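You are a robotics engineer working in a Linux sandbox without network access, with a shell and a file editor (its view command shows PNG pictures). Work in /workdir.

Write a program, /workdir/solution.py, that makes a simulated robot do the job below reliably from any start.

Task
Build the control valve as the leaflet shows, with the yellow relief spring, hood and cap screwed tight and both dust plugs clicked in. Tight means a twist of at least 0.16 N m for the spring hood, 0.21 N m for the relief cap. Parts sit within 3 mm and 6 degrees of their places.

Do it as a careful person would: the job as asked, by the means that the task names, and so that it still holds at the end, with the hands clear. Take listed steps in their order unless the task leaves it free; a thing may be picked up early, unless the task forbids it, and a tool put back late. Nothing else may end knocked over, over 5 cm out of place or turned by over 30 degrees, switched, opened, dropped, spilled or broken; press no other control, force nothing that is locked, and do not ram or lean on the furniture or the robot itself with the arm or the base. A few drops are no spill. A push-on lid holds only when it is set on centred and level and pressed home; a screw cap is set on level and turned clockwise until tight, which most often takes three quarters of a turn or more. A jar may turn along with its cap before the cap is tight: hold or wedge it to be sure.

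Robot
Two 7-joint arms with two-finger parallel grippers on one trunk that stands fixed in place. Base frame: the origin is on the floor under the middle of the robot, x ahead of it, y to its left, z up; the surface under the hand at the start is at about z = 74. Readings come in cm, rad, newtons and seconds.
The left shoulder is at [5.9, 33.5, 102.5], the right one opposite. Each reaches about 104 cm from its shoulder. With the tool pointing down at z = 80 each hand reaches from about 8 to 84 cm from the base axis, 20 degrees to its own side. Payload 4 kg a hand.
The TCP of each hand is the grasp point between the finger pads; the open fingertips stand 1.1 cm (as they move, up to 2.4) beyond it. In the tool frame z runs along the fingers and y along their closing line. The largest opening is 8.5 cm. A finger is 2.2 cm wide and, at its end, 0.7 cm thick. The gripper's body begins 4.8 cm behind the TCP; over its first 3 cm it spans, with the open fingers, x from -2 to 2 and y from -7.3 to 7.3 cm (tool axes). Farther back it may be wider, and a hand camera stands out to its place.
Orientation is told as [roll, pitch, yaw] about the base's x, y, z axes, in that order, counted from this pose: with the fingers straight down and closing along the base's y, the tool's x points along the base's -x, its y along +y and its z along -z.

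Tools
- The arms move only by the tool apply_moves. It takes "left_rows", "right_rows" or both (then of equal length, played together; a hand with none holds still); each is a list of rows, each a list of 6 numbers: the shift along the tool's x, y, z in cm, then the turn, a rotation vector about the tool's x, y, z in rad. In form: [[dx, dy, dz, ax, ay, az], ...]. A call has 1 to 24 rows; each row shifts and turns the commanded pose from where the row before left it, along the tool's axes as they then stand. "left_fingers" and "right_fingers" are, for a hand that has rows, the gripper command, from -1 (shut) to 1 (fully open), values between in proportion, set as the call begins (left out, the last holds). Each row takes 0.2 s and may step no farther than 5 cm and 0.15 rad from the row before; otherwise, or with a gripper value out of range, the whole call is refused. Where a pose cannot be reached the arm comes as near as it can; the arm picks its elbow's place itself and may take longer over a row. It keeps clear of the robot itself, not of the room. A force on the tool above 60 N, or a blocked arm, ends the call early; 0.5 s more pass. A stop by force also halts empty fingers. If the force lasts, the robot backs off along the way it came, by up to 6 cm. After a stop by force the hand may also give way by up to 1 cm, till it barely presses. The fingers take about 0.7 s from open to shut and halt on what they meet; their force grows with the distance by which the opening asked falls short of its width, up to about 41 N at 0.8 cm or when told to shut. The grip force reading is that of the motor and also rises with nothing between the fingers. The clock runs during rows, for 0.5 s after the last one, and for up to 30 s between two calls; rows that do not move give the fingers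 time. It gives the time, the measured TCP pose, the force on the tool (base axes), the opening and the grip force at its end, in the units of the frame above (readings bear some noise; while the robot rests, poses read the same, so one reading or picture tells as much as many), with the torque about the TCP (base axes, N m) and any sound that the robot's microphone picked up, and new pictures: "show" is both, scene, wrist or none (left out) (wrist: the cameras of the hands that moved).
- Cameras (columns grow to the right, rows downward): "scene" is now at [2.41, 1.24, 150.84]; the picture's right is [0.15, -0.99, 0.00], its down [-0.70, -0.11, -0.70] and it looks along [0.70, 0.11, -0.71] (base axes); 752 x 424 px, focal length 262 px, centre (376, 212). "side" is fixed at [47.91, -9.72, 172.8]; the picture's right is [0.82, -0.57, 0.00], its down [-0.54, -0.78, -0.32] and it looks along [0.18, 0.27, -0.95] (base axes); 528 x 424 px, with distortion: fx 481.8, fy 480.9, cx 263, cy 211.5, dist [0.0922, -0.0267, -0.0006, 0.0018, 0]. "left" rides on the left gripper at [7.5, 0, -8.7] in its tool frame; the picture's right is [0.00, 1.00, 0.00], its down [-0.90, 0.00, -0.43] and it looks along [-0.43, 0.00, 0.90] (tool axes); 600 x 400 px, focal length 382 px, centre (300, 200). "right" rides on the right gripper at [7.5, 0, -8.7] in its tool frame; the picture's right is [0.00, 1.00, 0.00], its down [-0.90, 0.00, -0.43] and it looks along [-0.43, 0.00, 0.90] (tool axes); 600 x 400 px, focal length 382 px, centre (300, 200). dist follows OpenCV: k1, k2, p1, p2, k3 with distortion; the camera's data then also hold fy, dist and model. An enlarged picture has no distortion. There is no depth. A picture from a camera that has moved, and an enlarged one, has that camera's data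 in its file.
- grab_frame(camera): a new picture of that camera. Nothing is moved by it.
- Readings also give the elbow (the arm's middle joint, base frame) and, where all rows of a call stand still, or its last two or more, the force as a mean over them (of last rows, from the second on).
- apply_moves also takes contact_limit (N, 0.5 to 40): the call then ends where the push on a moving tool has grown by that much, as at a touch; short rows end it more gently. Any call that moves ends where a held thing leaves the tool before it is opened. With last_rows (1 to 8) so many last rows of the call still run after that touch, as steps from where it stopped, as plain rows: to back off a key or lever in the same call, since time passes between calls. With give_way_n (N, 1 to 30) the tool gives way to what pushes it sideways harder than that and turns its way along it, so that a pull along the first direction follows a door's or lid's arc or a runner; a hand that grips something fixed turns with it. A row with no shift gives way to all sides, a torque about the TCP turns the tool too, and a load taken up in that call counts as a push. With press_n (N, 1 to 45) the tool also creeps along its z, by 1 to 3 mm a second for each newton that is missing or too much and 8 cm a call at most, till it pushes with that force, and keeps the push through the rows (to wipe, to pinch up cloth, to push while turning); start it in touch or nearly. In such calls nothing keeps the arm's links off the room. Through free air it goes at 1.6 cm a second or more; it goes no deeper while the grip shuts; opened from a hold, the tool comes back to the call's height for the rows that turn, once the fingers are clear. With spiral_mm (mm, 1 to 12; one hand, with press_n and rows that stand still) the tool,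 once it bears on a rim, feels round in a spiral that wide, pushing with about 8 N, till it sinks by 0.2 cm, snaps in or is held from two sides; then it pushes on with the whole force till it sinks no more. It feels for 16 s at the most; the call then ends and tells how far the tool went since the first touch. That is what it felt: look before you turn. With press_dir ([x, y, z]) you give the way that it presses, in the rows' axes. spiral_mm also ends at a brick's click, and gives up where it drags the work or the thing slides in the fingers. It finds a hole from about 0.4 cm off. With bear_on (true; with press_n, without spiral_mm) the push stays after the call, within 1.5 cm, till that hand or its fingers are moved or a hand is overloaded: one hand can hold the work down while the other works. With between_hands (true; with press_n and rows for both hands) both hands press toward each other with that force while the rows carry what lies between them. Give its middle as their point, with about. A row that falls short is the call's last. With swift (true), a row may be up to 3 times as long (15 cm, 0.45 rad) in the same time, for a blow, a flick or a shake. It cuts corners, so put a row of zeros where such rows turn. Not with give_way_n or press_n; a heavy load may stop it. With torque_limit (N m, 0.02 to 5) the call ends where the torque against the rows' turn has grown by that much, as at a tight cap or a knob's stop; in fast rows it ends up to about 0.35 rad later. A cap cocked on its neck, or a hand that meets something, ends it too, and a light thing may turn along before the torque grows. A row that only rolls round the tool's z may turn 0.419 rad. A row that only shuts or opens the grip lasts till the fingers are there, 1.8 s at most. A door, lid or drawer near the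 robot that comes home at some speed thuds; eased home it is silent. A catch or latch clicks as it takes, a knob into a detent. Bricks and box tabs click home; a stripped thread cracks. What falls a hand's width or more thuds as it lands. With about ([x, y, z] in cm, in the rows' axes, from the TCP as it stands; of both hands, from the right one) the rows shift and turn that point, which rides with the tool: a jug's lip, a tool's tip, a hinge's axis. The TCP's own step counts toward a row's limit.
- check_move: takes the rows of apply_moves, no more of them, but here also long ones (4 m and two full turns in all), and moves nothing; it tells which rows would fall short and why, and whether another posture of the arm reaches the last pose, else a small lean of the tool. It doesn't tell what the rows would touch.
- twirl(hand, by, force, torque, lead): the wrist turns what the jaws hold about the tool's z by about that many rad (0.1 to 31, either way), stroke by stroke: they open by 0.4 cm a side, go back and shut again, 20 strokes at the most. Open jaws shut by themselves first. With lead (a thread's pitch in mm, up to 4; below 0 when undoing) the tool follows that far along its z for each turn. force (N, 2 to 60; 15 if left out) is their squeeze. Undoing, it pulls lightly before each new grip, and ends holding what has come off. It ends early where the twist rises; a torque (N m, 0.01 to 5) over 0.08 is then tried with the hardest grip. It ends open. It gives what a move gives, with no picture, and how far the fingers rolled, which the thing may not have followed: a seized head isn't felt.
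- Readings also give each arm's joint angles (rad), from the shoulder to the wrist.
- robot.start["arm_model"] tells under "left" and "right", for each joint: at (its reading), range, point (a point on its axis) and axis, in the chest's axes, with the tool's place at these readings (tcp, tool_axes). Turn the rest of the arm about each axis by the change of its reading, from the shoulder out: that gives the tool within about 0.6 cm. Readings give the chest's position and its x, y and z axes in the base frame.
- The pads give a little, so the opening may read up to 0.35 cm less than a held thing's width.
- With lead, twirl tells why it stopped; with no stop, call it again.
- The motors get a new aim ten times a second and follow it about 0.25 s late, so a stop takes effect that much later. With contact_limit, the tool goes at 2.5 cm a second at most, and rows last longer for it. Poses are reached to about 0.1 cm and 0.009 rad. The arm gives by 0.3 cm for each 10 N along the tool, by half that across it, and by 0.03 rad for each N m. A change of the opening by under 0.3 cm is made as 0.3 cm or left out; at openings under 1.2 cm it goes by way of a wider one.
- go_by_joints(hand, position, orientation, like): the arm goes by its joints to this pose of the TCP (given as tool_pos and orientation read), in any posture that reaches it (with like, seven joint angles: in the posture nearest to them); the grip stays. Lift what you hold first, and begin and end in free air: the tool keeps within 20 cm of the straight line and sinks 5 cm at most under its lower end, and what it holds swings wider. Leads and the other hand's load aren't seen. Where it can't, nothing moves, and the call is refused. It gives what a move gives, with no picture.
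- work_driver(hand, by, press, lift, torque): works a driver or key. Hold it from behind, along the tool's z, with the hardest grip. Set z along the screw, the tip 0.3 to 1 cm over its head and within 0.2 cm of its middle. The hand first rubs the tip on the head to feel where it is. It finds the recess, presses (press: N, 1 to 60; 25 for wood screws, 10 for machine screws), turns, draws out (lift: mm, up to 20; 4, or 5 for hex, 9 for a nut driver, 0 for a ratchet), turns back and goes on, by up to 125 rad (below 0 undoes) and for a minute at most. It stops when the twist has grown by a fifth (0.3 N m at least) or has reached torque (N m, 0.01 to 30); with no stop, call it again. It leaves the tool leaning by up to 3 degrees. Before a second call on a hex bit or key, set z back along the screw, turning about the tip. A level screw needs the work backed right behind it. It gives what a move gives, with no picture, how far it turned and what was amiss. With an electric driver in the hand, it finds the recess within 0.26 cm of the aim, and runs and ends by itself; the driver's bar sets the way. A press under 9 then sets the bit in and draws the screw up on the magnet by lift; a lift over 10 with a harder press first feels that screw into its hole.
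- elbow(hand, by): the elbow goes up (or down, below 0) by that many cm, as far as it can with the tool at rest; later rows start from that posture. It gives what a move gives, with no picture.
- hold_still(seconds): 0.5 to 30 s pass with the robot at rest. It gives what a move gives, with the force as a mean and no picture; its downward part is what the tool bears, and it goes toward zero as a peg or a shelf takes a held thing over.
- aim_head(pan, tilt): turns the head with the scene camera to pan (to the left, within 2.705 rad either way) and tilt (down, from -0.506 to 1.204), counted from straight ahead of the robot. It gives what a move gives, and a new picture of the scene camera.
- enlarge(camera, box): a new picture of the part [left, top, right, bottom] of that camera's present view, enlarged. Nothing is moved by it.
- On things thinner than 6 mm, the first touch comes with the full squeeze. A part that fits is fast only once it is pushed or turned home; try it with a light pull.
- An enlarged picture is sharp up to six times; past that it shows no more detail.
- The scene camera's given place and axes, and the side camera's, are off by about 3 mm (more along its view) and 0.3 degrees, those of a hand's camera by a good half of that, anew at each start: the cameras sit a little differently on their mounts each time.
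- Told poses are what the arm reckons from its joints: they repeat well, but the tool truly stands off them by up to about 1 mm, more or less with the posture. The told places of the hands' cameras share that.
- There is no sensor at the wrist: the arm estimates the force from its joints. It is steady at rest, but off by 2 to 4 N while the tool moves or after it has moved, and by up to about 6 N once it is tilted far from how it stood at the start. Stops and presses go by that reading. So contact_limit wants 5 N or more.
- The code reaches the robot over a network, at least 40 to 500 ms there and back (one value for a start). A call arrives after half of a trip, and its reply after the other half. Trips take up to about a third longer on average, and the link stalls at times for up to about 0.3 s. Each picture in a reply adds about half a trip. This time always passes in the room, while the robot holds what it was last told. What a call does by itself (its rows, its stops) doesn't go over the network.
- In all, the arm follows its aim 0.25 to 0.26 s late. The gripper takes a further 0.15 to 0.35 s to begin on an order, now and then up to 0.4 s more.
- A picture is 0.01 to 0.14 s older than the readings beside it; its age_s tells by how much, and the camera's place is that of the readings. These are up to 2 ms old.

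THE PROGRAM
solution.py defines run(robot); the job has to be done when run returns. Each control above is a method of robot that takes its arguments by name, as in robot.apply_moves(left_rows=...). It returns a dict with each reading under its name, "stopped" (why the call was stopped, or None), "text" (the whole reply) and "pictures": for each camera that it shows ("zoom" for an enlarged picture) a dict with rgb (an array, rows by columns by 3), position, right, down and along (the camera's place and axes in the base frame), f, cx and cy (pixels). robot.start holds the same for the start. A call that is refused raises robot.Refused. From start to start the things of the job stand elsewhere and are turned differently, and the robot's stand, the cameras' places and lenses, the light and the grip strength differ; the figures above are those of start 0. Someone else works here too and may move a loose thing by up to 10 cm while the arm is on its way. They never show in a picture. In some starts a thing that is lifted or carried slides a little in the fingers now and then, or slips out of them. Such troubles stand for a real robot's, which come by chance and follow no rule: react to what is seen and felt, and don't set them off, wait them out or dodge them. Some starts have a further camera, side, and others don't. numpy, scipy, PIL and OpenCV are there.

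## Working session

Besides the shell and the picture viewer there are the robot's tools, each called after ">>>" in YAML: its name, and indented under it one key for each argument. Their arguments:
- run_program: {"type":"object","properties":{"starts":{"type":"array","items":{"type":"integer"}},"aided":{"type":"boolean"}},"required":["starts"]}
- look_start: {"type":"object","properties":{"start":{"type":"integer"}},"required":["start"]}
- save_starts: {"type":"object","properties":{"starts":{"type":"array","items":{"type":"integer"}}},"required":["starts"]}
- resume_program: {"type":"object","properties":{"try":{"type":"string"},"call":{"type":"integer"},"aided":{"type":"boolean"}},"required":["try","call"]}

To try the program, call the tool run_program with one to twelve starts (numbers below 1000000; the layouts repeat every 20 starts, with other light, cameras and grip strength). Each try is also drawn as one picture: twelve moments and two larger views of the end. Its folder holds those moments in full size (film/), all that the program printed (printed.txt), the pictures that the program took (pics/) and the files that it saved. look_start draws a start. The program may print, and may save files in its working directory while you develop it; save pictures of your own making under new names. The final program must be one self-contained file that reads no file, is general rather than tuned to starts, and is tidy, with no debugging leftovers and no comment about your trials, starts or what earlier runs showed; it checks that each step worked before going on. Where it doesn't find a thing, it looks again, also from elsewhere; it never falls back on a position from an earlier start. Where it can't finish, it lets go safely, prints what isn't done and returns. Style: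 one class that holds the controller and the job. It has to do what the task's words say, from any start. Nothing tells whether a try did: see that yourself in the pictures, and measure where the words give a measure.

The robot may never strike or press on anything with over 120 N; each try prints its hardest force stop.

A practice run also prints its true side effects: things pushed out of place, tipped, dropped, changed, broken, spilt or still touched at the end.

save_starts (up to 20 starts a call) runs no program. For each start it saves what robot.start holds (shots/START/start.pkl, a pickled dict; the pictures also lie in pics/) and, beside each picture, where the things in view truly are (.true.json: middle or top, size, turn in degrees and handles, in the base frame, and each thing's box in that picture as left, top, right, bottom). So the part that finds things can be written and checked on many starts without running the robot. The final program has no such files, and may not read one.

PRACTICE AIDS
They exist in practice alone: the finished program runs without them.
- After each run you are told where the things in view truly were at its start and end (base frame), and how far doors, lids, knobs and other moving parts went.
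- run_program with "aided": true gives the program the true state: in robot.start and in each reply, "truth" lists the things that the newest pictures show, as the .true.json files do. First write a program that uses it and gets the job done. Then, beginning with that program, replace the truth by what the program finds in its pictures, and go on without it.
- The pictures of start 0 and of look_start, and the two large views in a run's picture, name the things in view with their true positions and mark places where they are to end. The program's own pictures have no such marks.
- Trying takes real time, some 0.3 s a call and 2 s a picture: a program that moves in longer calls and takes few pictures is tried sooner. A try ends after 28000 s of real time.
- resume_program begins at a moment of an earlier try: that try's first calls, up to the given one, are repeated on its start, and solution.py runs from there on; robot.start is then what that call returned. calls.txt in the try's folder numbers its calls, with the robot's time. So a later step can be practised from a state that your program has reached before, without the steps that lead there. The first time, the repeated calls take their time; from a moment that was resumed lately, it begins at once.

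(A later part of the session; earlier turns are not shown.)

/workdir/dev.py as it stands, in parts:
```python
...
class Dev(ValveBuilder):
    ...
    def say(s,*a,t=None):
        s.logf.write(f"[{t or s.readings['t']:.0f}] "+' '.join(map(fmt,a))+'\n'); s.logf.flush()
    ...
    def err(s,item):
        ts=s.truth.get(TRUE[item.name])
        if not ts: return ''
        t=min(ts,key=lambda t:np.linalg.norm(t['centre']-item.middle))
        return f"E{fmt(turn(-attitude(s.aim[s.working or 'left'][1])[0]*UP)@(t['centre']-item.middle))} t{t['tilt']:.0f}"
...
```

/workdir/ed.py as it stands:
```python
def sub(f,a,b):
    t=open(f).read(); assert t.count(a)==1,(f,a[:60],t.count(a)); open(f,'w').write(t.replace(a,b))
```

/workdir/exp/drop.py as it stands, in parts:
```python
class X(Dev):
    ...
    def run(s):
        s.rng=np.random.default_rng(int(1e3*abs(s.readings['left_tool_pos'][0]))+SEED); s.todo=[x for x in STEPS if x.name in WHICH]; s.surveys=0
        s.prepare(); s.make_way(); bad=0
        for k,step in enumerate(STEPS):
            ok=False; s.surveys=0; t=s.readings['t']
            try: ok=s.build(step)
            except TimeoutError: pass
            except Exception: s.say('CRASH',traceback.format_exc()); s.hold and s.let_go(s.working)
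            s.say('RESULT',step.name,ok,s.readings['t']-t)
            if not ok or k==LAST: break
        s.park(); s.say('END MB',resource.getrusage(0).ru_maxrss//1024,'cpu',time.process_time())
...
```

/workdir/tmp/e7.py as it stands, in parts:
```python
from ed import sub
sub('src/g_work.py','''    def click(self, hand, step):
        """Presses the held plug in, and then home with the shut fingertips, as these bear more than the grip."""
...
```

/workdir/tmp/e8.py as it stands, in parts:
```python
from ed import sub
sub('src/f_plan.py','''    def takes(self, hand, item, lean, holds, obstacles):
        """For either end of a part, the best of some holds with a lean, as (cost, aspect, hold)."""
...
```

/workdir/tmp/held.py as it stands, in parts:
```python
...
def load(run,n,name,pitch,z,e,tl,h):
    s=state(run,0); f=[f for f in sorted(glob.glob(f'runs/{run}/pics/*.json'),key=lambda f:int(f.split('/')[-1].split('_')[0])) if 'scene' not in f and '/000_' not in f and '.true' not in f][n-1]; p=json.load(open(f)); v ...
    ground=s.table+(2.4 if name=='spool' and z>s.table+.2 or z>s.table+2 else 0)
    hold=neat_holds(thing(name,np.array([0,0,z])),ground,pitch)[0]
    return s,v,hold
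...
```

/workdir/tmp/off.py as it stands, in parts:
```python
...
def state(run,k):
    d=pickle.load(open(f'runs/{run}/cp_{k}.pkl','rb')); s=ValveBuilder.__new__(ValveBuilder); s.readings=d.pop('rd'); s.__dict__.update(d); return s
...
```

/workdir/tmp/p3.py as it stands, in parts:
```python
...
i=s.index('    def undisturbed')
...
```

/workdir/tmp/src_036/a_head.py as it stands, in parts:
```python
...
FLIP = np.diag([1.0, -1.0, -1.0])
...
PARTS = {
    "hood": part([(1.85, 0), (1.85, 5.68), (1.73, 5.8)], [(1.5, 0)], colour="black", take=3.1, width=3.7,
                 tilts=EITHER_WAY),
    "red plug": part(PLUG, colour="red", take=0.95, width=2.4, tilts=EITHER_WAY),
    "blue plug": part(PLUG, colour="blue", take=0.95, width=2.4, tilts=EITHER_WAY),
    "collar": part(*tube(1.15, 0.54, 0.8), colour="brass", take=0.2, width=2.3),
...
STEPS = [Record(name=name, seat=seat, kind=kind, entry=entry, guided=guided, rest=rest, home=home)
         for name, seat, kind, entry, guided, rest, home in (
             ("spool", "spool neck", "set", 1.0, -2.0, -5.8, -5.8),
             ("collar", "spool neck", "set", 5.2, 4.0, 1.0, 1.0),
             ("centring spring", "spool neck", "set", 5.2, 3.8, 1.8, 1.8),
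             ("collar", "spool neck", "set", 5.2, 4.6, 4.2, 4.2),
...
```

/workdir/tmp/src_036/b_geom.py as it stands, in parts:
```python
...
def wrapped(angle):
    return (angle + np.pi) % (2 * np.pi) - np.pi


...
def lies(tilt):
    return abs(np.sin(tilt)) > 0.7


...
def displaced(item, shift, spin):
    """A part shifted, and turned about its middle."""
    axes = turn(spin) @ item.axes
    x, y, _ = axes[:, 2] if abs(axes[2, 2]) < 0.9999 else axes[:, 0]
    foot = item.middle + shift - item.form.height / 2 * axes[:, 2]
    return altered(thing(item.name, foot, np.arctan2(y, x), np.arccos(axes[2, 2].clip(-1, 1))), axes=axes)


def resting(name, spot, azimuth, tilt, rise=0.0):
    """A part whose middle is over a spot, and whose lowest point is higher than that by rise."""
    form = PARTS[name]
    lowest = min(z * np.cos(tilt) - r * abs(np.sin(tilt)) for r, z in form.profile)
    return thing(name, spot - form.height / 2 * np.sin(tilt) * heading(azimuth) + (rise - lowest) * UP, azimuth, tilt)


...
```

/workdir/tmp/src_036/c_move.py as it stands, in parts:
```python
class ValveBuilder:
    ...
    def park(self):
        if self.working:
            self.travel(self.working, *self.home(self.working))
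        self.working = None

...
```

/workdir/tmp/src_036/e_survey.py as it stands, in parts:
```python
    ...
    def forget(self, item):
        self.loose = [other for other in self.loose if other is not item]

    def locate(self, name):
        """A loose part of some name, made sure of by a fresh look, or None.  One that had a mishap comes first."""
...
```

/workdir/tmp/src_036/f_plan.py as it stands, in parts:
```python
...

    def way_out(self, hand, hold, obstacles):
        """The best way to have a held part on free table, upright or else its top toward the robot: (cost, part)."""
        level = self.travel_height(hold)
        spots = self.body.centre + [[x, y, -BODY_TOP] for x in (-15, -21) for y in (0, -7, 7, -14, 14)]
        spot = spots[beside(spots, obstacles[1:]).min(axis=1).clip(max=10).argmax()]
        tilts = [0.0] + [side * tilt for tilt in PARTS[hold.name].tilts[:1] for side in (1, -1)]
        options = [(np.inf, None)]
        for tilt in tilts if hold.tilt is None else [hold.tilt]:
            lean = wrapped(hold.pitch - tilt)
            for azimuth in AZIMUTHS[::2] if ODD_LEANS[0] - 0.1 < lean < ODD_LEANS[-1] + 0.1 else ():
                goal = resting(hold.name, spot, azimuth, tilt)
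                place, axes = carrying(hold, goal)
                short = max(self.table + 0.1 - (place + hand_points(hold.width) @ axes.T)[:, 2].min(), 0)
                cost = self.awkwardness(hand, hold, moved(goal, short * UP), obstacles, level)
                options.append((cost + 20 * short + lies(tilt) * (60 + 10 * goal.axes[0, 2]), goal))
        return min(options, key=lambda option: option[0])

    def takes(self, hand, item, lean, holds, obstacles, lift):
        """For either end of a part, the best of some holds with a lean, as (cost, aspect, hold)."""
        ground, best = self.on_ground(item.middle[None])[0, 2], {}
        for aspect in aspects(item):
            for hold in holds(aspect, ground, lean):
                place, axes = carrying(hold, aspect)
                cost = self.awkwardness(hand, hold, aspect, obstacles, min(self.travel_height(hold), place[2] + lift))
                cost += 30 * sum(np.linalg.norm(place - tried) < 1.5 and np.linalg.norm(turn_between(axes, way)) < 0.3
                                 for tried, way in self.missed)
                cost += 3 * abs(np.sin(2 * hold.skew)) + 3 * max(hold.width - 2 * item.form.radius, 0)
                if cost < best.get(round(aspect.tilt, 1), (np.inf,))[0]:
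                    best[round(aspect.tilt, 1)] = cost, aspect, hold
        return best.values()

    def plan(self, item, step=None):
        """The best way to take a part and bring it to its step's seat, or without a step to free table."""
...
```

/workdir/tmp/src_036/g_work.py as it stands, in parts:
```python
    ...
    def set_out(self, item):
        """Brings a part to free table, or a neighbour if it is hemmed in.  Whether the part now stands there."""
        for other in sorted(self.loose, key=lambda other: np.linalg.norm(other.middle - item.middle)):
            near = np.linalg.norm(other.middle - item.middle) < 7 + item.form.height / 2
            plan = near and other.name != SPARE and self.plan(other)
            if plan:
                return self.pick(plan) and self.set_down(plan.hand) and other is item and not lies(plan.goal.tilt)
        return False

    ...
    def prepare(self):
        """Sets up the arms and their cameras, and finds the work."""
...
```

>>> run_program:
  starts: [100,101,102,103,104,105,106,107,108,109]

```text
start 100: the program ran to its end; ended at 1137 s after 575 calls; force stops 0; side effects: none; picture: runs/036_start100/film.png
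truly, at the start (base frame, cm): valve spool middle [74.4, 31.1, 80.0], turned -66.0 degrees; spring collar middle [68.0, 28.3, 76.8], turned -66.0 degrees; centring spring middle [72.2, 36.2, 77.6], turned -66.0 degrees; spring collar middle [65.8, 33.4, 76.8], turned -66.0 degrees; relief poppet middle [84.9, 16.8, 76.1], turned -176.0 degrees; yellow relief spring middle [73.6, -23.6, 77.9], turned -112.0 degrees; copper washer middle [71.2, -10.8, 77.3], turned -112.0 degrees; spring hood middle [69.2, 41.0, 79.3], turned -66.0 degrees; relief cap middle [69.1, -15.9, 78.2], turned -112.0 degrees; red dust plug middle [63.5, 38.5, 77.3], turned -66.0 degrees; blue dust plug middle [67.1, -21.0, 77.3], turned -112.0 degrees; spool parts board middle [68.7, 34.7, 75.8], turned -66.0 degrees; relief parts board middle [72.1, -17.1, 75.9], turned -112.0 degrees
truly, at the end (base frame, cm): valve spool middle [71.0, 13.2, 81.1], turned -81.0 degrees; spring collar middle [71.0, 13.2, 82.8], turned -73.0 degrees; centring spring middle [70.9, 13.1, 84.4], turned -171.0 degrees; spring collar middle [71.0, 13.2, 86.0], turned -89.0 degrees; relief poppet middle [71.0, 6.8, 82.3], turned -141.0 degrees; yellow relief spring middle [71.0, 6.8, 83.1], turned -70.0 degrees; copper washer middle [71.0, 6.8, 81.5], turned -126.0 degrees; spring hood middle [71.0, 13.2, 84.3], turned -89.0 degrees; relief cap middle [71.0, 6.8, 83.5], turned -99.0 degrees; red dust plug middle [71.0, 17.8, 81.5], turned -157.0 degrees; blue dust plug middle [71.0, 2.2, 81.4], turned -51.0 degrees; spool parts board middle [68.7, 34.7, 75.8], turned -66.0 degrees; relief parts board middle [72.1, -17.1, 75.9], turned -112.0 degrees; green relief spring middle [75.6, -18.5, 77.9], turned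 -112.0 degrees
The valve is built.

start 101: the program ran to its end; ended at 1186 s after 583 calls; force stops 0; side effects: none; picture: runs/036_start101/film.png
truly, at the start (base frame, cm): valve spool middle [74.5, 27.3, 80.0], turned -79.0 degrees; spring collar middle [67.6, 26.0, 76.8], turned -79.0 degrees; centring spring middle [73.5, 32.7, 77.6], turned -79.0 degrees; spring collar middle [66.6, 31.4, 76.8], turned -79.0 degrees; relief poppet middle [84.9, 3.9, 76.1], turned 92.0 degrees; yellow relief spring middle [75.8, -25.9, 77.9], turned -98.0 degrees; copper washer middle [70.4, -14.1, 77.3], turned -98.0 degrees; spring hood middle [71.7, 38.1, 79.3], turned -79.0 degrees; relief cap middle [69.6, -19.5, 78.2], turned -98.0 degrees; red dust plug middle [65.6, 36.9, 77.3], turned -79.0 degrees; blue dust plug middle [68.8, -24.9, 77.3], turned -98.0 degrees; spool parts board middle [69.8, 32.0, 75.8], turned -79.0 degrees; relief parts board middle [72.8, -20.0, 75.9], turned -98.0 degrees
truly, at the end (base frame, cm): valve spool middle [71.0, 8.2, 81.1], turned -98.0 degrees; spring collar middle [71.0, 8.2, 82.8], turned -87.0 degrees; centring spring middle [71.1, 8.2, 84.4], turned -169.0 degrees; spring collar middle [71.0, 8.2, 86.0], turned -102.0 degrees; relief poppet middle [71.0, 1.8, 82.3], turned 84.0 degrees; yellow relief spring middle [71.0, 1.8, 83.1], turned -34.0 degrees; copper washer middle [71.0, 1.8, 81.5], turned -114.0 degrees; spring hood middle [71.0, 8.2, 84.3], turned -109.0 degrees; relief cap middle [71.0, 1.8, 83.5], turned -96.0 degrees; red dust plug middle [71.0, 12.8, 81.4], turned -162.0 degrees; blue dust plug middle [71.0, -2.8, 81.4], turned -30.0 degrees; spool parts board middle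 [69.8, 32.0, 75.8], turned -79.0 degrees; relief parts board middle [72.8, -19.9, 75.9], turned -98.0 degrees; green relief spring middle [76.5, -20.5, 77.9], turned -98.0 degrees
The valve is built.

start 102: the program ran to its end; ended at 1692 s after 738 calls; force stops 0; side effects: none; picture: runs/036_start102/film.png
truly, at the start (base frame, cm): valve spool middle [70.7, 25.1, 80.0], turned -55.0 degrees; spring collar middle [65.0, 21.1, 76.8], turned -55.0 degrees; centring spring middle [67.5, 29.6, 77.6], turned -55.0 degrees; spring collar middle [61.8, 25.6, 76.8], turned -55.0 degrees; relief poppet middle [77.8, 5.7, 76.1], turned 153.0 degrees; yellow relief spring middle [74.2, -32.4, 77.9], turned -77.0 degrees; copper washer middle [64.9, -23.2, 77.3], turned -77.0 degrees; spring hood middle [63.6, 33.7, 79.3], turned -55.0 degrees; relief cap middle [66.1, -28.6, 78.2], turned -77.0 degrees; red dust plug middle [58.5, 30.2, 77.3], turned -55.0 degrees; blue dust plug middle [67.4, -33.9, 77.3], turned -77.0 degrees; relief parts board middle [69.3, -27.9, 75.9], turned -77.0 degrees; green relief spring middle [73.0, -27.0, 77.9], turned -77.0 degrees; spool parts board middle [64.4, 27.4, 75.8], turned -55.0 degrees
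truly, at the end (base frame, cm): valve spool middle [71.0, 3.2, 81.1], turned -78.0 degrees; spring collar middle [71.0, 3.2, 86.0], turned 15.0 degrees; centring spring middle [71.0, 3.1, 84.4], turned -39.0 degrees; spring collar middle [71.0, 3.2, 82.8], turned -99.0 degrees; relief poppet middle [71.0, -3.2, 82.3], turned 122.0 degrees; yellow relief spring middle [71.0, -3.2, 83.1], turned -68.0 degrees; copper washer middle [71.0, -3.2, 81.5], turned 10.0 degrees; spring hood middle [71.0, 3.2, 84.3], turned -77.0 degrees; relief cap middle [71.0, -3.2, 83.5], turned 23.0 degrees; red dust plug middle [71.0, 7.8, 81.4], turned -130.0 degrees; blue dust plug middle [71.0, -7.8, 81.5], turned 5.0 degrees; spool parts board middle [64.4, 27.5, 75.8], turned -55.0 degrees; relief parts board middle [69.3, -27.9, 75.9], turned -77.0 degrees; green relief spring middle [73.0, -27.0, 77.9], turned -77.0 degrees
The valve is built.

start 103: the program ran to its end; ended at 1181 s after 589 calls; force stops 0; side effects: none; picture: runs/036_start103/film.png
truly, at the start (base frame, cm): valve spool middle [71.9, 21.8, 80.0], turned -57.0 degrees; spring collar middle [66.0, 18.0, 76.8], turned -57.0 degrees; centring spring middle [68.9, 26.4, 77.6], turned -57.0 degrees; spring collar middle [63.0, 22.6, 76.8], turned -57.0 degrees; relief poppet middle [70.2, -9.7, 76.1], turned -106.0 degrees; yellow relief spring middle [74.3, -36.0, 77.9], turned -112.0 degrees; copper washer middle [71.9, -23.1, 77.3], turned -112.0 degrees; spring hood middle [65.1, 30.6, 79.3], turned -57.0 degrees; relief cap middle [69.9, -28.2, 78.2], turned -112.0 degrees; red dust plug middle [59.9, 27.2, 77.3], turned -57.0 degrees; blue dust plug middle [67.8, -33.3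, 77.3], turned -112.0 degrees; spool parts board middle [65.7, 24.3, 75.8], turned -57.0 degrees; relief parts board middle [72.8, -29.5, 75.9], turned -112.0 degrees; green relief spring middle [76.3, -30.9, 77.9], turned -112.0 degrees
truly, at the end (base frame, cm): valve spool middle [76.0, 3.2, 81.1], turned -74.0 degrees; spring collar middle [76.0, 3.2, 82.8], turned -65.0 degrees; centring spring middle [76.1, 3.2, 84.4], turned -94.0 degrees; spring collar middle [76.0, 3.2, 86.0], turned -68.0 degrees; relief poppet middle [76.0, -3.2, 82.3], turned -84.0 degrees; yellow relief spring middle [76.0, -3.2, 83.1], turned -81.0 degrees; copper washer middle [76.0, -3.2, 81.5], turned -125.0 degrees; spring hood middle [76.0, 3.2, 84.3], turned -99.0 degrees; relief cap middle [76.0, -3.2, 83.5], turned -107.0 degrees; red dust plug middle [76.0, 7.8, 81.4], turned -124.0 degrees; blue dust plug middle [76.0, -7.8, 81.4], turned -37.0 degrees; spool parts board middle [65.7, 24.3, 75.8], turned -57.0 degrees; relief parts board middle [72.8, -29.5, 75.9], turned -112.0 degrees; green relief spring middle [76.4, -30.9, 77.9], turned -112.0 degrees
The valve is built.

start 104: the program ran to its end; ended at 2076 s after 1023 calls; force stops 0; side effects: none; picture: runs/036_start104/film.png
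truly, at the start (base frame, cm): valve spool middle [72.2, 26.4, 80.0], turned -61.0 degrees; spring collar middle [66.1, 22.9, 76.8], turned -61.0 degrees; centring spring middle [69.5, 31.1, 77.6], turned -61.0 degrees; spring collar middle [63.4, 27.7, 76.8], turned -61.0 degrees; relief poppet middle [53.9, -8.2, 76.1], turned 141.0 degrees; yellow relief spring middle [61.6, -25.1, 77.9], turned -103.0 degrees; copper washer middle [57.3, -12.7, 77.3], turned -103.0 degrees; spring hood middle [66.1, 35.6, 79.3], turned -61.0 degrees; relief cap middle [56.1, -18.1, 78.2], turned -103.0 degrees; red dust plug middle [60.7, 32.6, 77.3], turned -61.0 degrees; blue dust plug middle [54.8, -23.5, 77.3], turned -103.0 degrees; spool parts board middle [66.2, 29.3, 75.8], turned -61.0 degrees; green relief spring middle [62.9, -19.7, 77.9], turned -103.0 degrees; relief parts board middle [59.2, -18.8, 75.9], turned -103.0 degrees
truly, at the end (base frame, cm): valve spool middle [71.0, 8.2, 81.1], turned -78.0 degrees; spring collar middle [71.0, 8.2, 86.0], turned -75.0 degrees; centring spring middle [71.1, 8.1, 84.4], turned -159.0 degrees; spring collar middle [71.0, 8.2, 82.8], turned -83.0 degrees; yellow relief spring middle [71.0, 1.8, 83.1], turned -41.0 degrees; copper washer middle [71.0, 1.8, 81.5], turned -116.0 degrees; spring hood middle [71.0, 8.2, 84.3], turned 26.0 degrees; relief cap middle [71.0, 1.8, 83.5], turned -94.0 degrees; red dust plug middle [56.1, 4.9, 74.9], turned 41.0 degrees; blue dust plug middle [54.8, -23.5, 77.3], turned -103.0 degrees; green relief spring middle [62.9, -19.7, 77.9], turned -103.0 degrees; relief parts board middle [59.2, -18.8, 75.9], turned -103.0 degrees; spool parts board middle [66.2, 29.3, 75.8], turned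 -61.0 degrees
Not fitted: red plug, blue plug

start 105: the program ran to its end; ended at 1574 s after 680 calls; force stops 0; side effects: none; picture: runs/036_start105/film.png
truly, at the start (base frame, cm): valve spool middle [70.0, 29.0, 80.0], turned -86.0 degrees; spring collar middle [63.0, 28.5, 76.8], turned -86.0 degrees; centring spring middle [69.6, 34.5, 77.6], turned -86.0 degrees; spring collar middle [62.6, 34.0, 76.8], turned -86.0 degrees; relief poppet middle [60.2, 7.1, 76.1], turned -142.0 degrees; yellow relief spring middle [72.8, -28.3, 77.9], turned -71.0 degrees; copper washer middle [62.7, -20.2, 77.3], turned -71.0 degrees; spring hood middle [68.5, 40.0, 79.3], turned -86.0 degrees; relief cap middle [64.4, -25.4, 78.2], turned -71.0 degrees; red dust plug middle [62.3, 39.6, 77.3], turned -86.0 degrees; blue dust plug middle [66.2, -30.6, 77.3], turned -71.0 degrees; relief parts board middle [67.5, -24.3, 75.9], turned -71.0 degrees; green relief spring middle [71.1, -23.1, 77.9], turned -71.0 degrees; spool parts board middle [65.8, 34.2, 75.8], turned -86.0 degrees
truly, at the end (base frame, cm): valve spool middle [71.0, 8.2, 81.1], turned -101.0 degrees; spring collar middle [71.0, 8.2, 82.8], turned -87.0 degrees; centring spring middle [70.9, 8.2, 84.4], turned -165.0 degrees; spring collar middle [71.0, 8.2, 86.0], turned -109.0 degrees; relief poppet middle [71.0, 1.8, 82.3], turned -142.0 degrees; yellow relief spring middle [71.0, 1.8, 83.1], turned -34.0 degrees; copper washer middle [71.0, 1.8, 81.5], turned 9.0 degrees; spring hood middle [71.0, 8.2, 84.3], turned -117.0 degrees; relief cap middle [71.0, 1.8, 83.5], turned 10.0 degrees; red dust plug middle [71.0, 12.8, 81.5], turned -176.0 degrees; blue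 dust plug middle [71.0, -2.8, 81.4], turned 0.0 degrees; spool parts board middle [65.8, 34.2, 75.8], turned -86.0 degrees; relief parts board middle [67.5, -24.3, 75.9], turned -71.0 degrees; green relief spring middle [71.1, -23.1, 77.9], turned -71.0 degrees
The valve is built.

start 106: the program ran to its end; ended at 1206 s after 582 calls; force stops 0; side effects: none; picture: runs/036_start106/film.png
truly, at the start (base frame, cm): valve spool middle [70.2, 25.6, 80.0], turned -70.0 degrees; spring collar middle [63.6, 23.2, 76.8], turned -70.0 degrees; centring spring middle [68.3, 30.8, 77.6], turned -70.0 degrees; spring collar middle [61.7, 28.4, 76.8], turned -70.0 degrees; relief poppet middle [62.6, -18.0, 76.1], turned 21.0 degrees; yellow relief spring middle [77.8, -30.1, 77.9], turned -90.0 degrees; copper washer middle [70.8, -19.1, 77.3], turned -90.0 degrees; spring hood middle [65.6, 35.7, 79.3], turned -70.0 degrees; relief cap middle [70.8, -24.6, 78.2], turned -90.0 degrees; red dust plug middle [59.8, 33.6, 77.3], turned -70.0 degrees; blue dust plug middle [70.8, -30.1, 77.3], turned -90.0 degrees; spool parts board middle [64.7, 29.5, 75.8], turned -70.0 degrees
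truly, at the end (base frame, cm): valve spool middle [71.0, 8.2, 81.1], turned -85.0 degrees; spring collar middle [71.0, 8.2, 82.8], turned -93.0 degrees; centring spring middle [70.9, 8.2, 84.4], turned -161.0 degrees; spring collar middle [71.0, 8.2, 86.0], turned -86.0 degrees; relief poppet middle [71.0, 1.8, 82.3], turned 44.0 degrees; yellow relief spring middle [71.0, 1.8, 83.1], turned -31.0 degrees; copper washer middle [71.0, 1.8, 81.5], turned 14.0 degrees; spring hood middle [71.0, 8.2, 84.3], turned -93.0 degrees; relief cap middle [71.0, 1.8, 83.5], turned -96.0 degrees; red dust plug middle [71.0, 12.8, 81.4], turned -152.0 degrees; blue dust plug middle [71.0, -2.8, 81.4], turned -15.0 degrees; spool parts board middle [64.7, 29.5, 75.8], turned -70.0 degrees; relief parts board middle [74.0, -24.6, 75.9], turned -90.0 degrees; green relief spring middle [77.8, -24.6, 77.9], turned -90.0 degrees
The valve is built.

start 107: the program ran to its end; ended at 1226 s after 590 calls; force stops 0; side effects: none; picture: runs/036_start107/film.png
truly, at the start (base frame, cm): valve spool middle [59.9, 17.0, 80.0], turned -110.0 degrees; spring collar middle [53.3, 19.4, 76.8], turned -110.0 degrees; centring spring middle [61.8, 22.2, 77.6], turned -110.0 degrees; spring collar middle [55.2, 24.6, 76.8], turned -110.0 degrees; relief poppet middle [58.9, -25.5, 76.1], turned 115.0 degrees; yellow relief spring middle [80.7, -24.6, 77.9], turned -89.0 degrees; copper washer middle [73.6, -13.7, 77.3], turned -89.0 degrees; spring hood middle [62.9, 27.7, 79.3], turned -110.0 degrees; relief cap middle [73.7, -19.2, 78.2], turned -89.0 degrees; red dust plug middle [57.1, 29.8, 77.3], turned -110.0 degrees; blue dust plug middle [73.7,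 -24.7, 77.3], turned -89.0 degrees; spool parts board middle [58.2, 23.5, 75.8], turned -110.0 degrees
truly, at the end (base frame, cm): valve spool middle [71.0, 8.2, 81.1], turned -120.0 degrees; spring collar middle [71.0, 8.2, 82.8], turned -88.0 degrees; centring spring middle [71.0, 8.3, 84.4], turned -129.0 degrees; spring collar middle [71.0, 8.2, 86.0], turned -155.0 degrees; relief poppet middle [71.0, 1.8, 82.3], turned 144.0 degrees; yellow relief spring middle [71.0, 1.8, 83.1], turned -70.0 degrees; copper washer middle [71.0, 1.8, 81.5], turned -114.0 degrees; spring hood middle [71.0, 8.2, 84.3], turned -125.0 degrees; relief cap middle [71.0, 1.8, 83.5], turned -98.0 degrees; red dust plug middle [71.0, 12.8, 81.4], turned 175.0 degrees; blue dust plug middle [71.0, -2.8, 81.4], turned -15.0 degrees; spool parts board middle [58.2, 23.5, 75.8], turned -110.0 degrees; relief parts board middle [76.9, -19.2, 75.9], turned -89.0 degrees; green relief spring middle [80.7, -19.1, 77.9], turned -89.0 degrees
The valve is built.

start 108: the program ran to its end; ended at 1206 s after 570 calls; force stops 0; side effects: none; picture: runs/036_start108/film.png
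truly, at the start (base frame, cm): valve spool middle [75.7, 30.8, 80.0], turned -73.0 degrees; spring collar middle [69.0, 28.8, 76.8], turned -73.0 degrees; centring spring middle [74.1, 36.0, 77.6], turned -73.0 degrees; spring collar middle [67.4, 34.1, 76.8], turned -73.0 degrees; relief poppet middle [67.4, -6.2, 77.1], turned 81.0 degrees; yellow relief spring middle [65.6, -28.3, 77.9], turned -91.0 degrees; copper washer middle [58.7, -17.2, 77.3], turned -91.0 degrees; spring hood middle [71.8, 41.2, 79.3], turned -73.0 degrees; relief cap middle [58.6, -22.7, 78.2], turned -91.0 degrees; red dust plug middle [65.8, 39.4, 77.3], turned -73.0 degrees; blue dust plug middle [58.6, -28.2, 77.3], turned -91.0 degrees; green relief spring middle [65.6, -22.8, 77.9], turned -91.0 degrees; relief parts board middle [61.8, -22.7, 75.9], turned -91.0 degrees
truly, at the end (base frame, cm): valve spool middle [71.0, 8.2, 81.1], turned -98.0 degrees; spring collar middle [71.0, 8.2, 82.8], turned -81.0 degrees; centring spring middle [71.0, 8.2, 84.4], turned -171.0 degrees; spring collar middle [71.0, 8.2, 86.0], turned -111.0 degrees; relief poppet middle [71.0, 1.8, 82.3], turned 50.0 degrees; yellow relief spring middle [71.0, 1.8, 83.1], turned -63.0 degrees; copper washer middle [71.0, 1.8, 81.5], turned -113.0 degrees; spring hood middle [71.0, 8.2, 84.3], turned -103.0 degrees; relief cap middle [71.0, 1.8, 83.5], turned -97.0 degrees; red dust plug middle [71.0, 12.8, 81.4], turned -163.0 degrees; blue dust plug middle [71.0, -2.8, 81.4], turned -24.0 degrees; green relief spring middle [65.6, -22.8, 77.9], turned -91.0 degrees; relief parts board middle [61.8, -22.7, 75.9], turned -91.0 degrees; spool parts board middle [70.5, 35.0, 75.8], turned -73.0 degrees
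The valve is built.

start 109: the program ran to its end; ended at 1434 s after 647 calls; force stops 0; side effects: none; picture: runs/036_start109/film.png
truly, at the start (base frame, cm): valve spool middle [72.4, 28.9, 80.0], turned -77.0 degrees; spring collar middle [65.6, 27.3, 76.8], turned -77.0 degrees; centring spring middle [71.1, 34.3, 77.6], turned -77.0 degrees; spring collar middle [64.3, 32.7, 76.8], turned -77.0 degrees; relief poppet middle [73.5, -6.3, 77.1], turned -26.0 degrees; yellow relief spring middle [78.2, -27.4, 77.9], turned -96.0 degrees; copper washer middle [72.5, -15.7, 77.3], turned -96.0 degrees; spring hood middle [69.1, 39.6, 79.3], turned -77.0 degrees; relief cap middle [71.9, -21.1, 78.2], turned -96.0 degrees; red dust plug middle [63.0, 38.2, 77.3], turned -77.0 degrees; blue dust plug middle [71.3, -26.6, 77.3], turned -96.0 degrees; relief parts board middle [75.1, -21.5, 75.9], turned -96.0 degrees; green relief spring middle [78.8, -21.9, 77.9], turned -96.0 degrees
truly, at the end (base frame, cm): valve spool middle [71.0, 8.2, 81.1], turned -92.0 degrees; spring collar middle [71.0, 8.2, 86.0], turned -87.0 degrees; centring spring middle [70.9, 8.2, 84.4], turned -167.0 degrees; spring collar middle [71.0, 8.2, 82.8], turned -156.0 degrees; relief poppet middle [71.0, 1.8, 82.3], turned -82.0 degrees; yellow relief spring middle [71.0, 1.8, 83.1], turned -51.0 degrees; copper washer middle [71.0, 1.7, 81.5], turned -125.0 degrees; spring hood middle [71.0, 8.2, 84.3], turned -107.0 degrees; relief cap middle [71.0, 1.8, 83.5], turned -96.0 degrees; red dust plug middle [71.0, 12.8, 81.4], turned -167.0 degrees; blue dust plug middle [71.0, -2.8, 81.4], turned -21.0 degrees; spool parts board middle [67.4, 33.5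, 75.8], turned -77.0 degrees; relief parts board middle [75.1, -21.5, 75.9], turned -96.0 degrees; green relief spring middle [78.8, -21.9, 77.9], turned -96.0 degrees
The valve is built.
```

View /workdir/runs/036_start104/film.png

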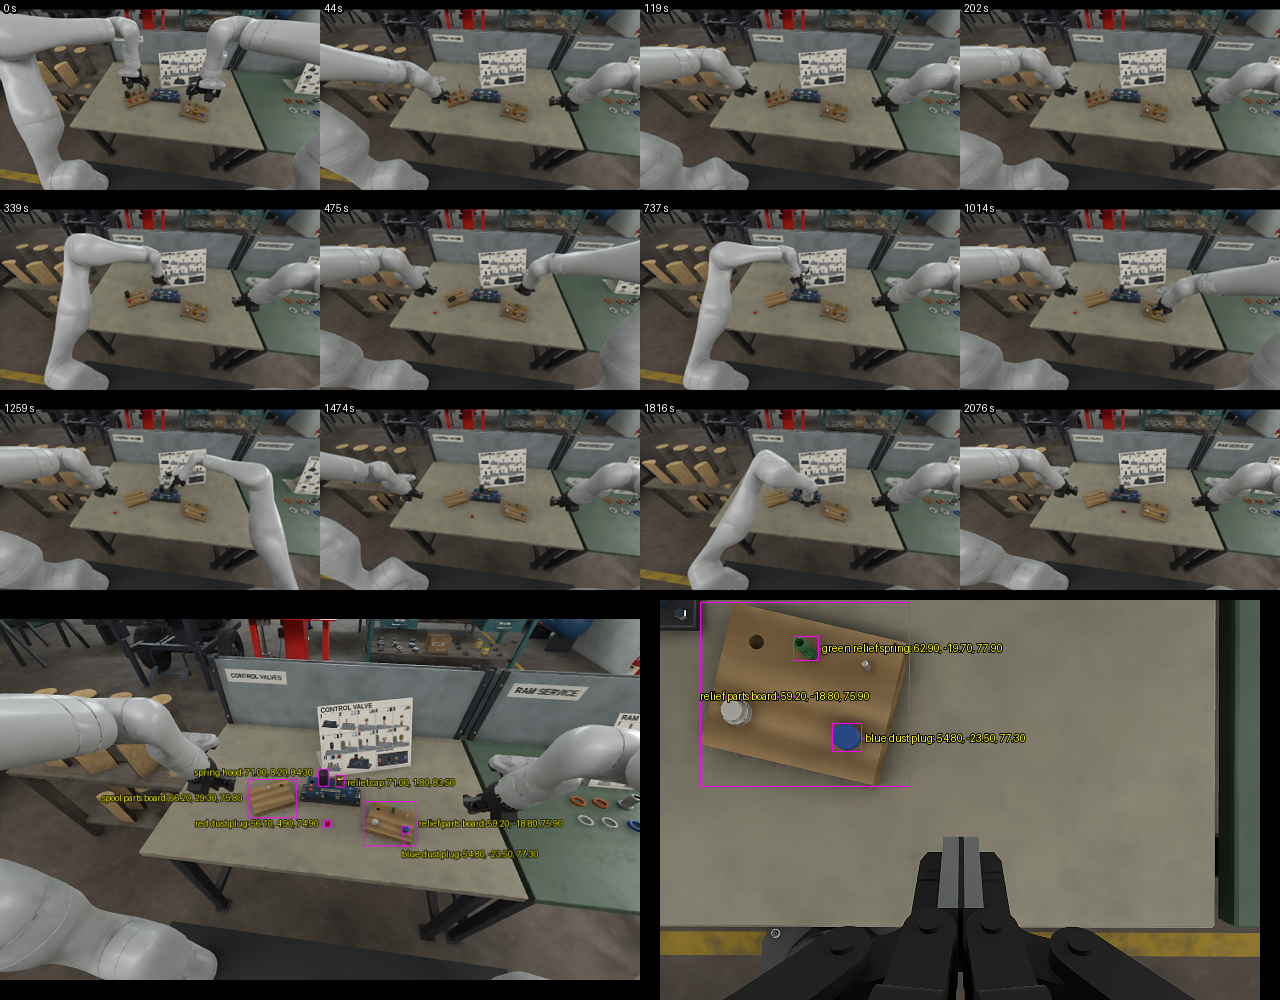

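```bash
cd /workdir; ls runs/036_start104; ls runs/036_start104/pics | wc -l; python3 - <<'E'
import json,glob
for f in sorted(glob.glob('/workdir/runs/036_start104/pics/*.json'),key=lambda f:int(f.split('/')[-1].split('_')[0])):
    n=int(f.split('/')[-1].split('_')[0])
    if n>520 and 'true' not in f:
        p=json.load(open(f)); print(n,f.split('_')[-1][0],[round(x) for x in p['position']],round(p['f']),end=' | ')
E
```

```text
calls.txt
film
film.png
pics
printed.txt
solution.py
532
524 z [56, -26, 102] 1147 | 525 r [56, -26, 102] 382 | 529 z [65, -27, 94] 1147 | 536 r [71, 2, 104] 382 | 544 z [63, -3, 103] 1147 | 548 z [52, -15, 102] 1147 | 549 r [52, -15, 102] 382 | 553 z [59, -8, 92] 1147 | 560 r [72, 3, 103] 382 | 567 z [64, -2, 103] 1130 | 569 z [55, -29, 102] 1147 | 570 r [55, -29, 102] 382 | 574 z [57, -17, 95] 1147 | 581 r [70, 0, 105] 382 | 585 z [72, 3, 101] 876 | 706 z [63, -3, 103] 831 | 709 z [49, 41, 102] 1147 | 710 l [49, 41, 102] 382 | 714 z [55, 45, 90] 1141 | 723 z [49, 41, 102] 1147 | 725 z [46, 52, 102] 1147 | 727 z [50, 30, 102] 1147 | 730 l [51, 13, 106] 382 | 732 l [63, 13, 106] 382 | 734 l [75, 13, 106] 382 | 736 l [78, 13, 107] 382 | 738 l [78, 29, 106] 382 | 740 l [75, 29, 106] 382 | 742 l [63, 29, 106] 382 | 744 l [51, 29, 106] 382 | 747 l [51, 45, 106] 382 | 749 l [63, 45, 106] 382 | 751 l [75, 45, 106] 382 | 753 l [78, 45, 107] 382 | 757 r [51, -3, 106] 382 | 759 r [63, -3, 106] 382 | 761 r [75, -3, 106] 382 | 763 r [78, -3, 107] 382 | 765 r [78, -19, 107] 382 | 767 r [75, -19, 106] 382 | 769 r [63, -19, 106] 382 | 771 r [51, -19, 106] 382 | 773 r [51, -35, 106] 382 | 775 r [63, -35, 106] 382 | 777 r [75, -35, 106] 382 | 779 r [78, -35, 107] 382 | 782 z [47, 14, 102] 1147 | 784 z [54, 24, 102] 1141 | 786 z [44, 3, 102] 1141 | 788 z [47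, 14, 102] 1147 | 790 z [53, 24, 102] 1147 | 792 z [44, 3, 102] 1141 | 797 z [56, 13, 90] 1147 | 809 z [51, 8, 102] 1141 | 811 z [58, 17, 102] 1147 | 813 z [46, -3, 102] 1147 | 814 l [46, -3, 102] 382 | 818 z [61, 4, 90] 1147 | 831 z [51, 8, 102] 1147 | 833 z [58, 17, 102] 1147 | 835 z [46, -3, 102] 1147 | 836 l [46, -3, 102] 382 | 841 z [61, 4, 90] 1147 | 853 z [51, 8, 102] 1141 | 855 z [58, 17, 102] 1147 | 857 z [46, -3, 102] 1147 | 858 l [46, -3, 102] 382 | 863 z [60, 8, 90] 1147 | 871 z [49, 0, 103] 1141 | 873 z [58, -9, 103] 1147 | 875 z [43, 10, 103] 1147 | 878 r [51, -3, 106] 382 | 880 r [63, -3, 106] 382 | 882 r [75, -3, 106] 382 | 884 r [78, -3, 107] 382 | 886 r [78, -19, 107] 382 | 889 r [75, -19, 106] 382 | 891 r [63, -19, 106] 382 | 893 r [51, -19, 106] 382 | 895 r [51, -35, 106] 382 | 897 r [63, -35, 106] 382 | 899 r [75, -35, 106] 382 | 901 r [78, -35, 107] 382 | 905 l [51, 13, 106] 382 | 907 l [63, 13, 106] 382 | 909 l [75, 13, 106] 382 | 911 l [78, 13, 107] 382 | 913 l [78, 29, 107] 382 | 915 l [75, 29, 106] 382 | 917 l [63, 29, 106] 382 | 919 l [51, 29, 106] 382 | 921 l [51, 45, 106] 382 | 923 l [63, 45, 106] 382 | 925 l [75, 45, 106] 382 | 927 l [78, 45, 107] 382 | 929 z [55, 6, 103] 1141 | 931 z [62, 16, 103] 1147 | 933 z [50, -5, 103] 1147 | 935 z [55, 6, 103] 1147 | 937 z [62, 16, 103] 1147 | 939 z [50, -5, 103] 1147 | 943 z [66, 2, 91] 1147 | 956 z [51, 8, 102] 1147 | 958 z [58, 17, 102] 1141 | 960 z [46, -3, 102] 1141 | 961 l [46, -3, 102] 382 | 965 z [61, 2, 90] 1147 | 978 z [51, 8, 102] 1147 | 980 z [58, 17, 102] 1141 | 982 z [46, -3, 102] 1147 | 983 l [46, -3, 102] 382 | 987 z [61, 2, 90] 1147 | 1000 z [51, 7, 102] 1141 | 1002 z [58, 17, 102] 1147 | 1004 z [46, -3, 102] 1147 | 1005 l [46, -3, 102] 382 | 1009 z [61, 4, 90] 1147 | 1021 z [51, 8, 102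] 1147 | 1023 z [58, 17, 102] 1147 | 1025 z [46, -3, 102] 1147 | 1026 l [46, -3, 102] 382 | 1030 z [61, 2, 90] 1147 | 1042 z [51, 8, 102] 1147 | 1044 z [58, 17, 102] 1141 | 1046 z [46, -3, 102] 1147 | 1047 l [46, -3, 102] 382 | 1052 z [61, 2, 90] 1147 | 1064 z [51, 8, 102] 1141 | 1066 z [58, 17, 102] 1147 | 1068 z [46, -3, 102] 1147 | 1069 l [46, -3, 102] 382 | 1073 z [61, 4, 90] 1147 | 
```

```bash
cd /workdir/runs/036_start104/pics && python3 - <<'E'
import cv2,numpy as np,glob
ims=[]
for n in (782,797,809,818,831,841,853,863,871,929,943,956,965,978,987,1000,1009,1021,1030,1042,1052,1064,1073,714):
    im=cv2.imread(glob.glob(f'{n}_*.png')[0]); im=cv2.resize(im,(255,170),interpolation=cv2.INTER_AREA); cv2.putText(im,str(n),(2,12),0,.45,(0,255,255)); ims.append(im)
cv2.imwrite('/workdir/tmp/m.png',np.vstack([np.hstack(ims[i:i+6]) for i in range(0,24,6)]))
E
```

```text
(no output)
```

View /workdir/tmp/m.png

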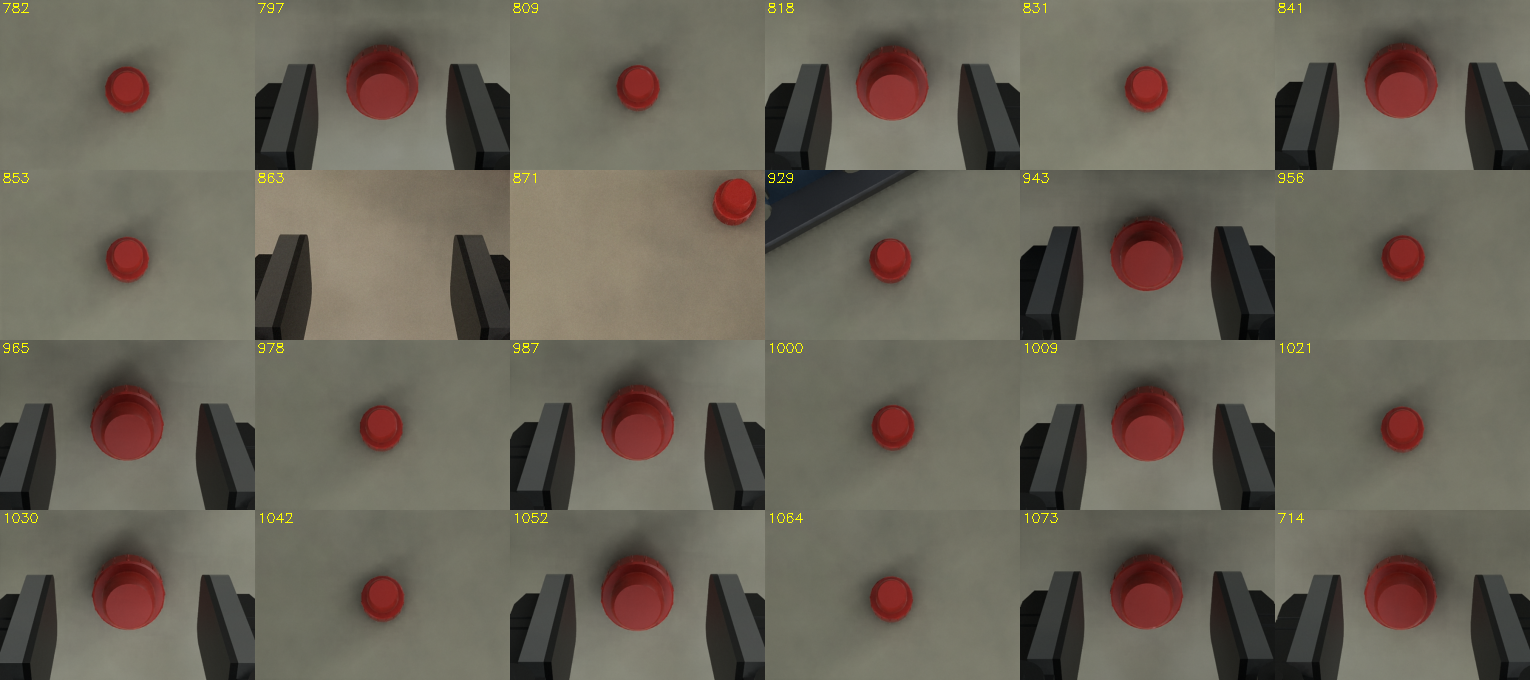

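```bash
cd /workdir/runs/036_start104/pics && python3 - <<'E'
import cv2,numpy as np,glob,json
ims=[]
for f in sorted(glob.glob('*.json'),key=lambda f:int(f.split('_')[0])):
    n=int(f.split('_')[0])
    if 130<n<570 and 'zoom' in f and 'true' not in f:
        p=json.load(open(f))
        if p['f']<400: continue
        im=cv2.resize(cv2.imread(f[:-4]+'png'),(170,113),interpolation=cv2.INTER_AREA); cv2.putText(im,str(n),(2,12),0,.45,(0,255,255)); ims.append(im)
ims+=[ims[0]*0]*(-len(ims)%9)
cv2.imwrite('/workdir/tmp/m.png',np.vstack([np.hstack(ims[i:i+9]) for i in range(0,len(ims),9)]))
E
```

```text
(no output)
```

View /workdir/tmp/m.png

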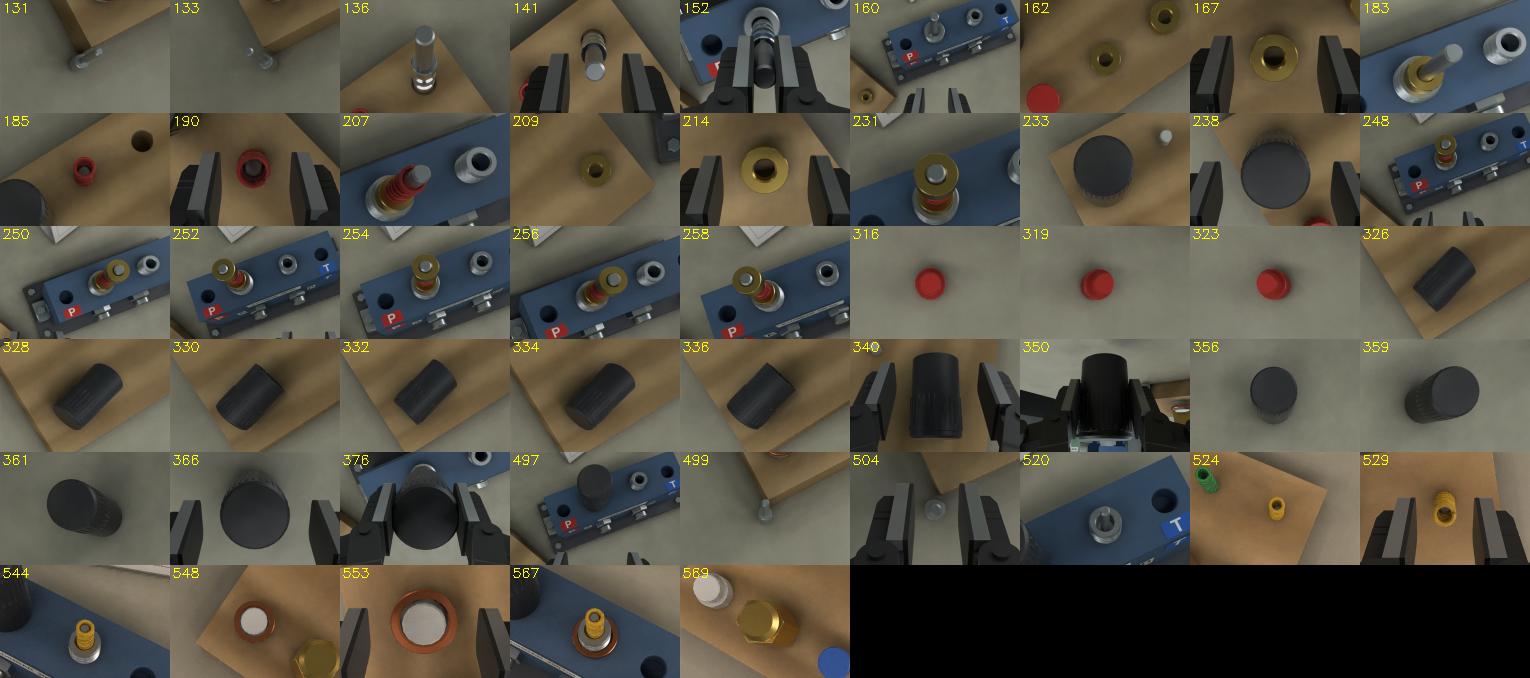

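```bash
cd /workdir && PYTHONPATH=. python3 - <<'E'
from ed import sub
sub('src/f_plan.py','options.append((cost + 20 * short + lies(tilt) * (60 + 10 * goal.axes[0, 2]), goal))','options.append((cost + 20 * short + 40 * abs(wrapped(tilt)) + 10 * goal.axes[0, 2], goal))')
sub('src/g_work.py','other is item and not lies(plan.goal.tilt)','other is item and plan.goal.tilt == 0')
E
cat > tmp/p1.py <<'E'
exec(open('tmp/off.py').read())
for name,k in (('red plug',5),('cap',5),('hood',4),('collar',1),('yellow spring',5),('poppet',5)):
  for tilt in PARTS[name].tilts[::-1]:
    s=state('033_start4',k); s.missed=[]; s.loose=[i for i in s.loose if i.name!=name]
    it=resting(name,np.array([52.,38,s.table]),.7,tilt); line_=name
    for _ in range(3):
        s.loose.append(it); p=s.plan(it); s.forget(it)
        if not p: line_+=' NONE'; break
        line_+=f' | t{np.degrees(it.tilt):.0f} {p.hand} c{p.cost:.0f} {"R"*(p.hold.tilt is not None)} lean{p.hold.pitch-p.aspect.tilt:.2f}>{wrapped(p.hold.pitch-p.goal.tilt):.2f} t{np.degrees(p.goal.tilt):.0f}'
        it=displaced(p.goal,0,np.zeros(3))
        if it.tilt<.1: break
    print(line_)
E
python3 tmp/p1.py
cat > exp/flip.py <<'E'
import textwrap
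SRC=open('/workdir/src/f_plan.py').read(); SRC=textwrap.dedent(SRC[SRC.index('    def way_out'):SRC.index('    def takes')])
exec(SRC.replace('def way_out','def forced').replace('for tilt in tilts if hold.tilt is None else [hold.tilt]:','for tilt in self.flip if hold.tilt is None else []:').replace('+ 10 * goal','- 10 * goal'))
class X(Dev):
    """Turns parts upside down, then lets the program right them."""
    flip=None
    def way_out(s,*a): return forced(s,*a) if s.flip else super().way_out(*a)
    def run(s):
        s.prepare(); k=int(1e3*abs(s.readings['left_tool_pos'][0]))%2
        for name in ('red plug','cap','hood') if k else ('blue plug','hood','cap'):
            s.step=next(x for x in STEPS if x.name==name); s.say('== FLIP',name)
            for _ in range(4):
                it=s.locate(name)
                if not it or it.tilt>3: break
                s.flip=[np.pi] if lies(it.tilt) else [np.pi/2,-np.pi/2]; s.set_out(it); s.flip=None
            s.say('== RIGHT',it); n=0
            for n in range(6):
                it=s.locate(name)
                if not it or it.tilt<.1: break
                s.set_out(it)
            s.say('RESULT',name,n,it,it and s.err(it))
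        s.park()
def run(robot): X(robot).run()
E
./mk.sh dev exp/flip.py
```

```text
red plug | t180 left c69  lean1.05>-0.52 t-90 | t90 right c8  lean1.05>-0.52 t0
red plug | t90 left c12  lean0.90>-0.67 t0
cap | t180 left c62  lean1.05>-0.52 t-90 | t90 right c7  lean1.05>-0.52 t0
cap | t90 left c11  lean0.90>-0.67 t0
hood | t180 left c60  lean1.05>-0.52 t-90 | t90 right c3  lean0.90>-0.67 t0
hood | t90 left c3  lean-0.45>1.12 t0
collar | t90 left c29  lean0.90>-0.67 t0
yellow spring | t90 left c14  lean0.90>-0.67 t0
poppet | t96 left c11  lean-0.60>1.08 t0
1646 solution.py
```

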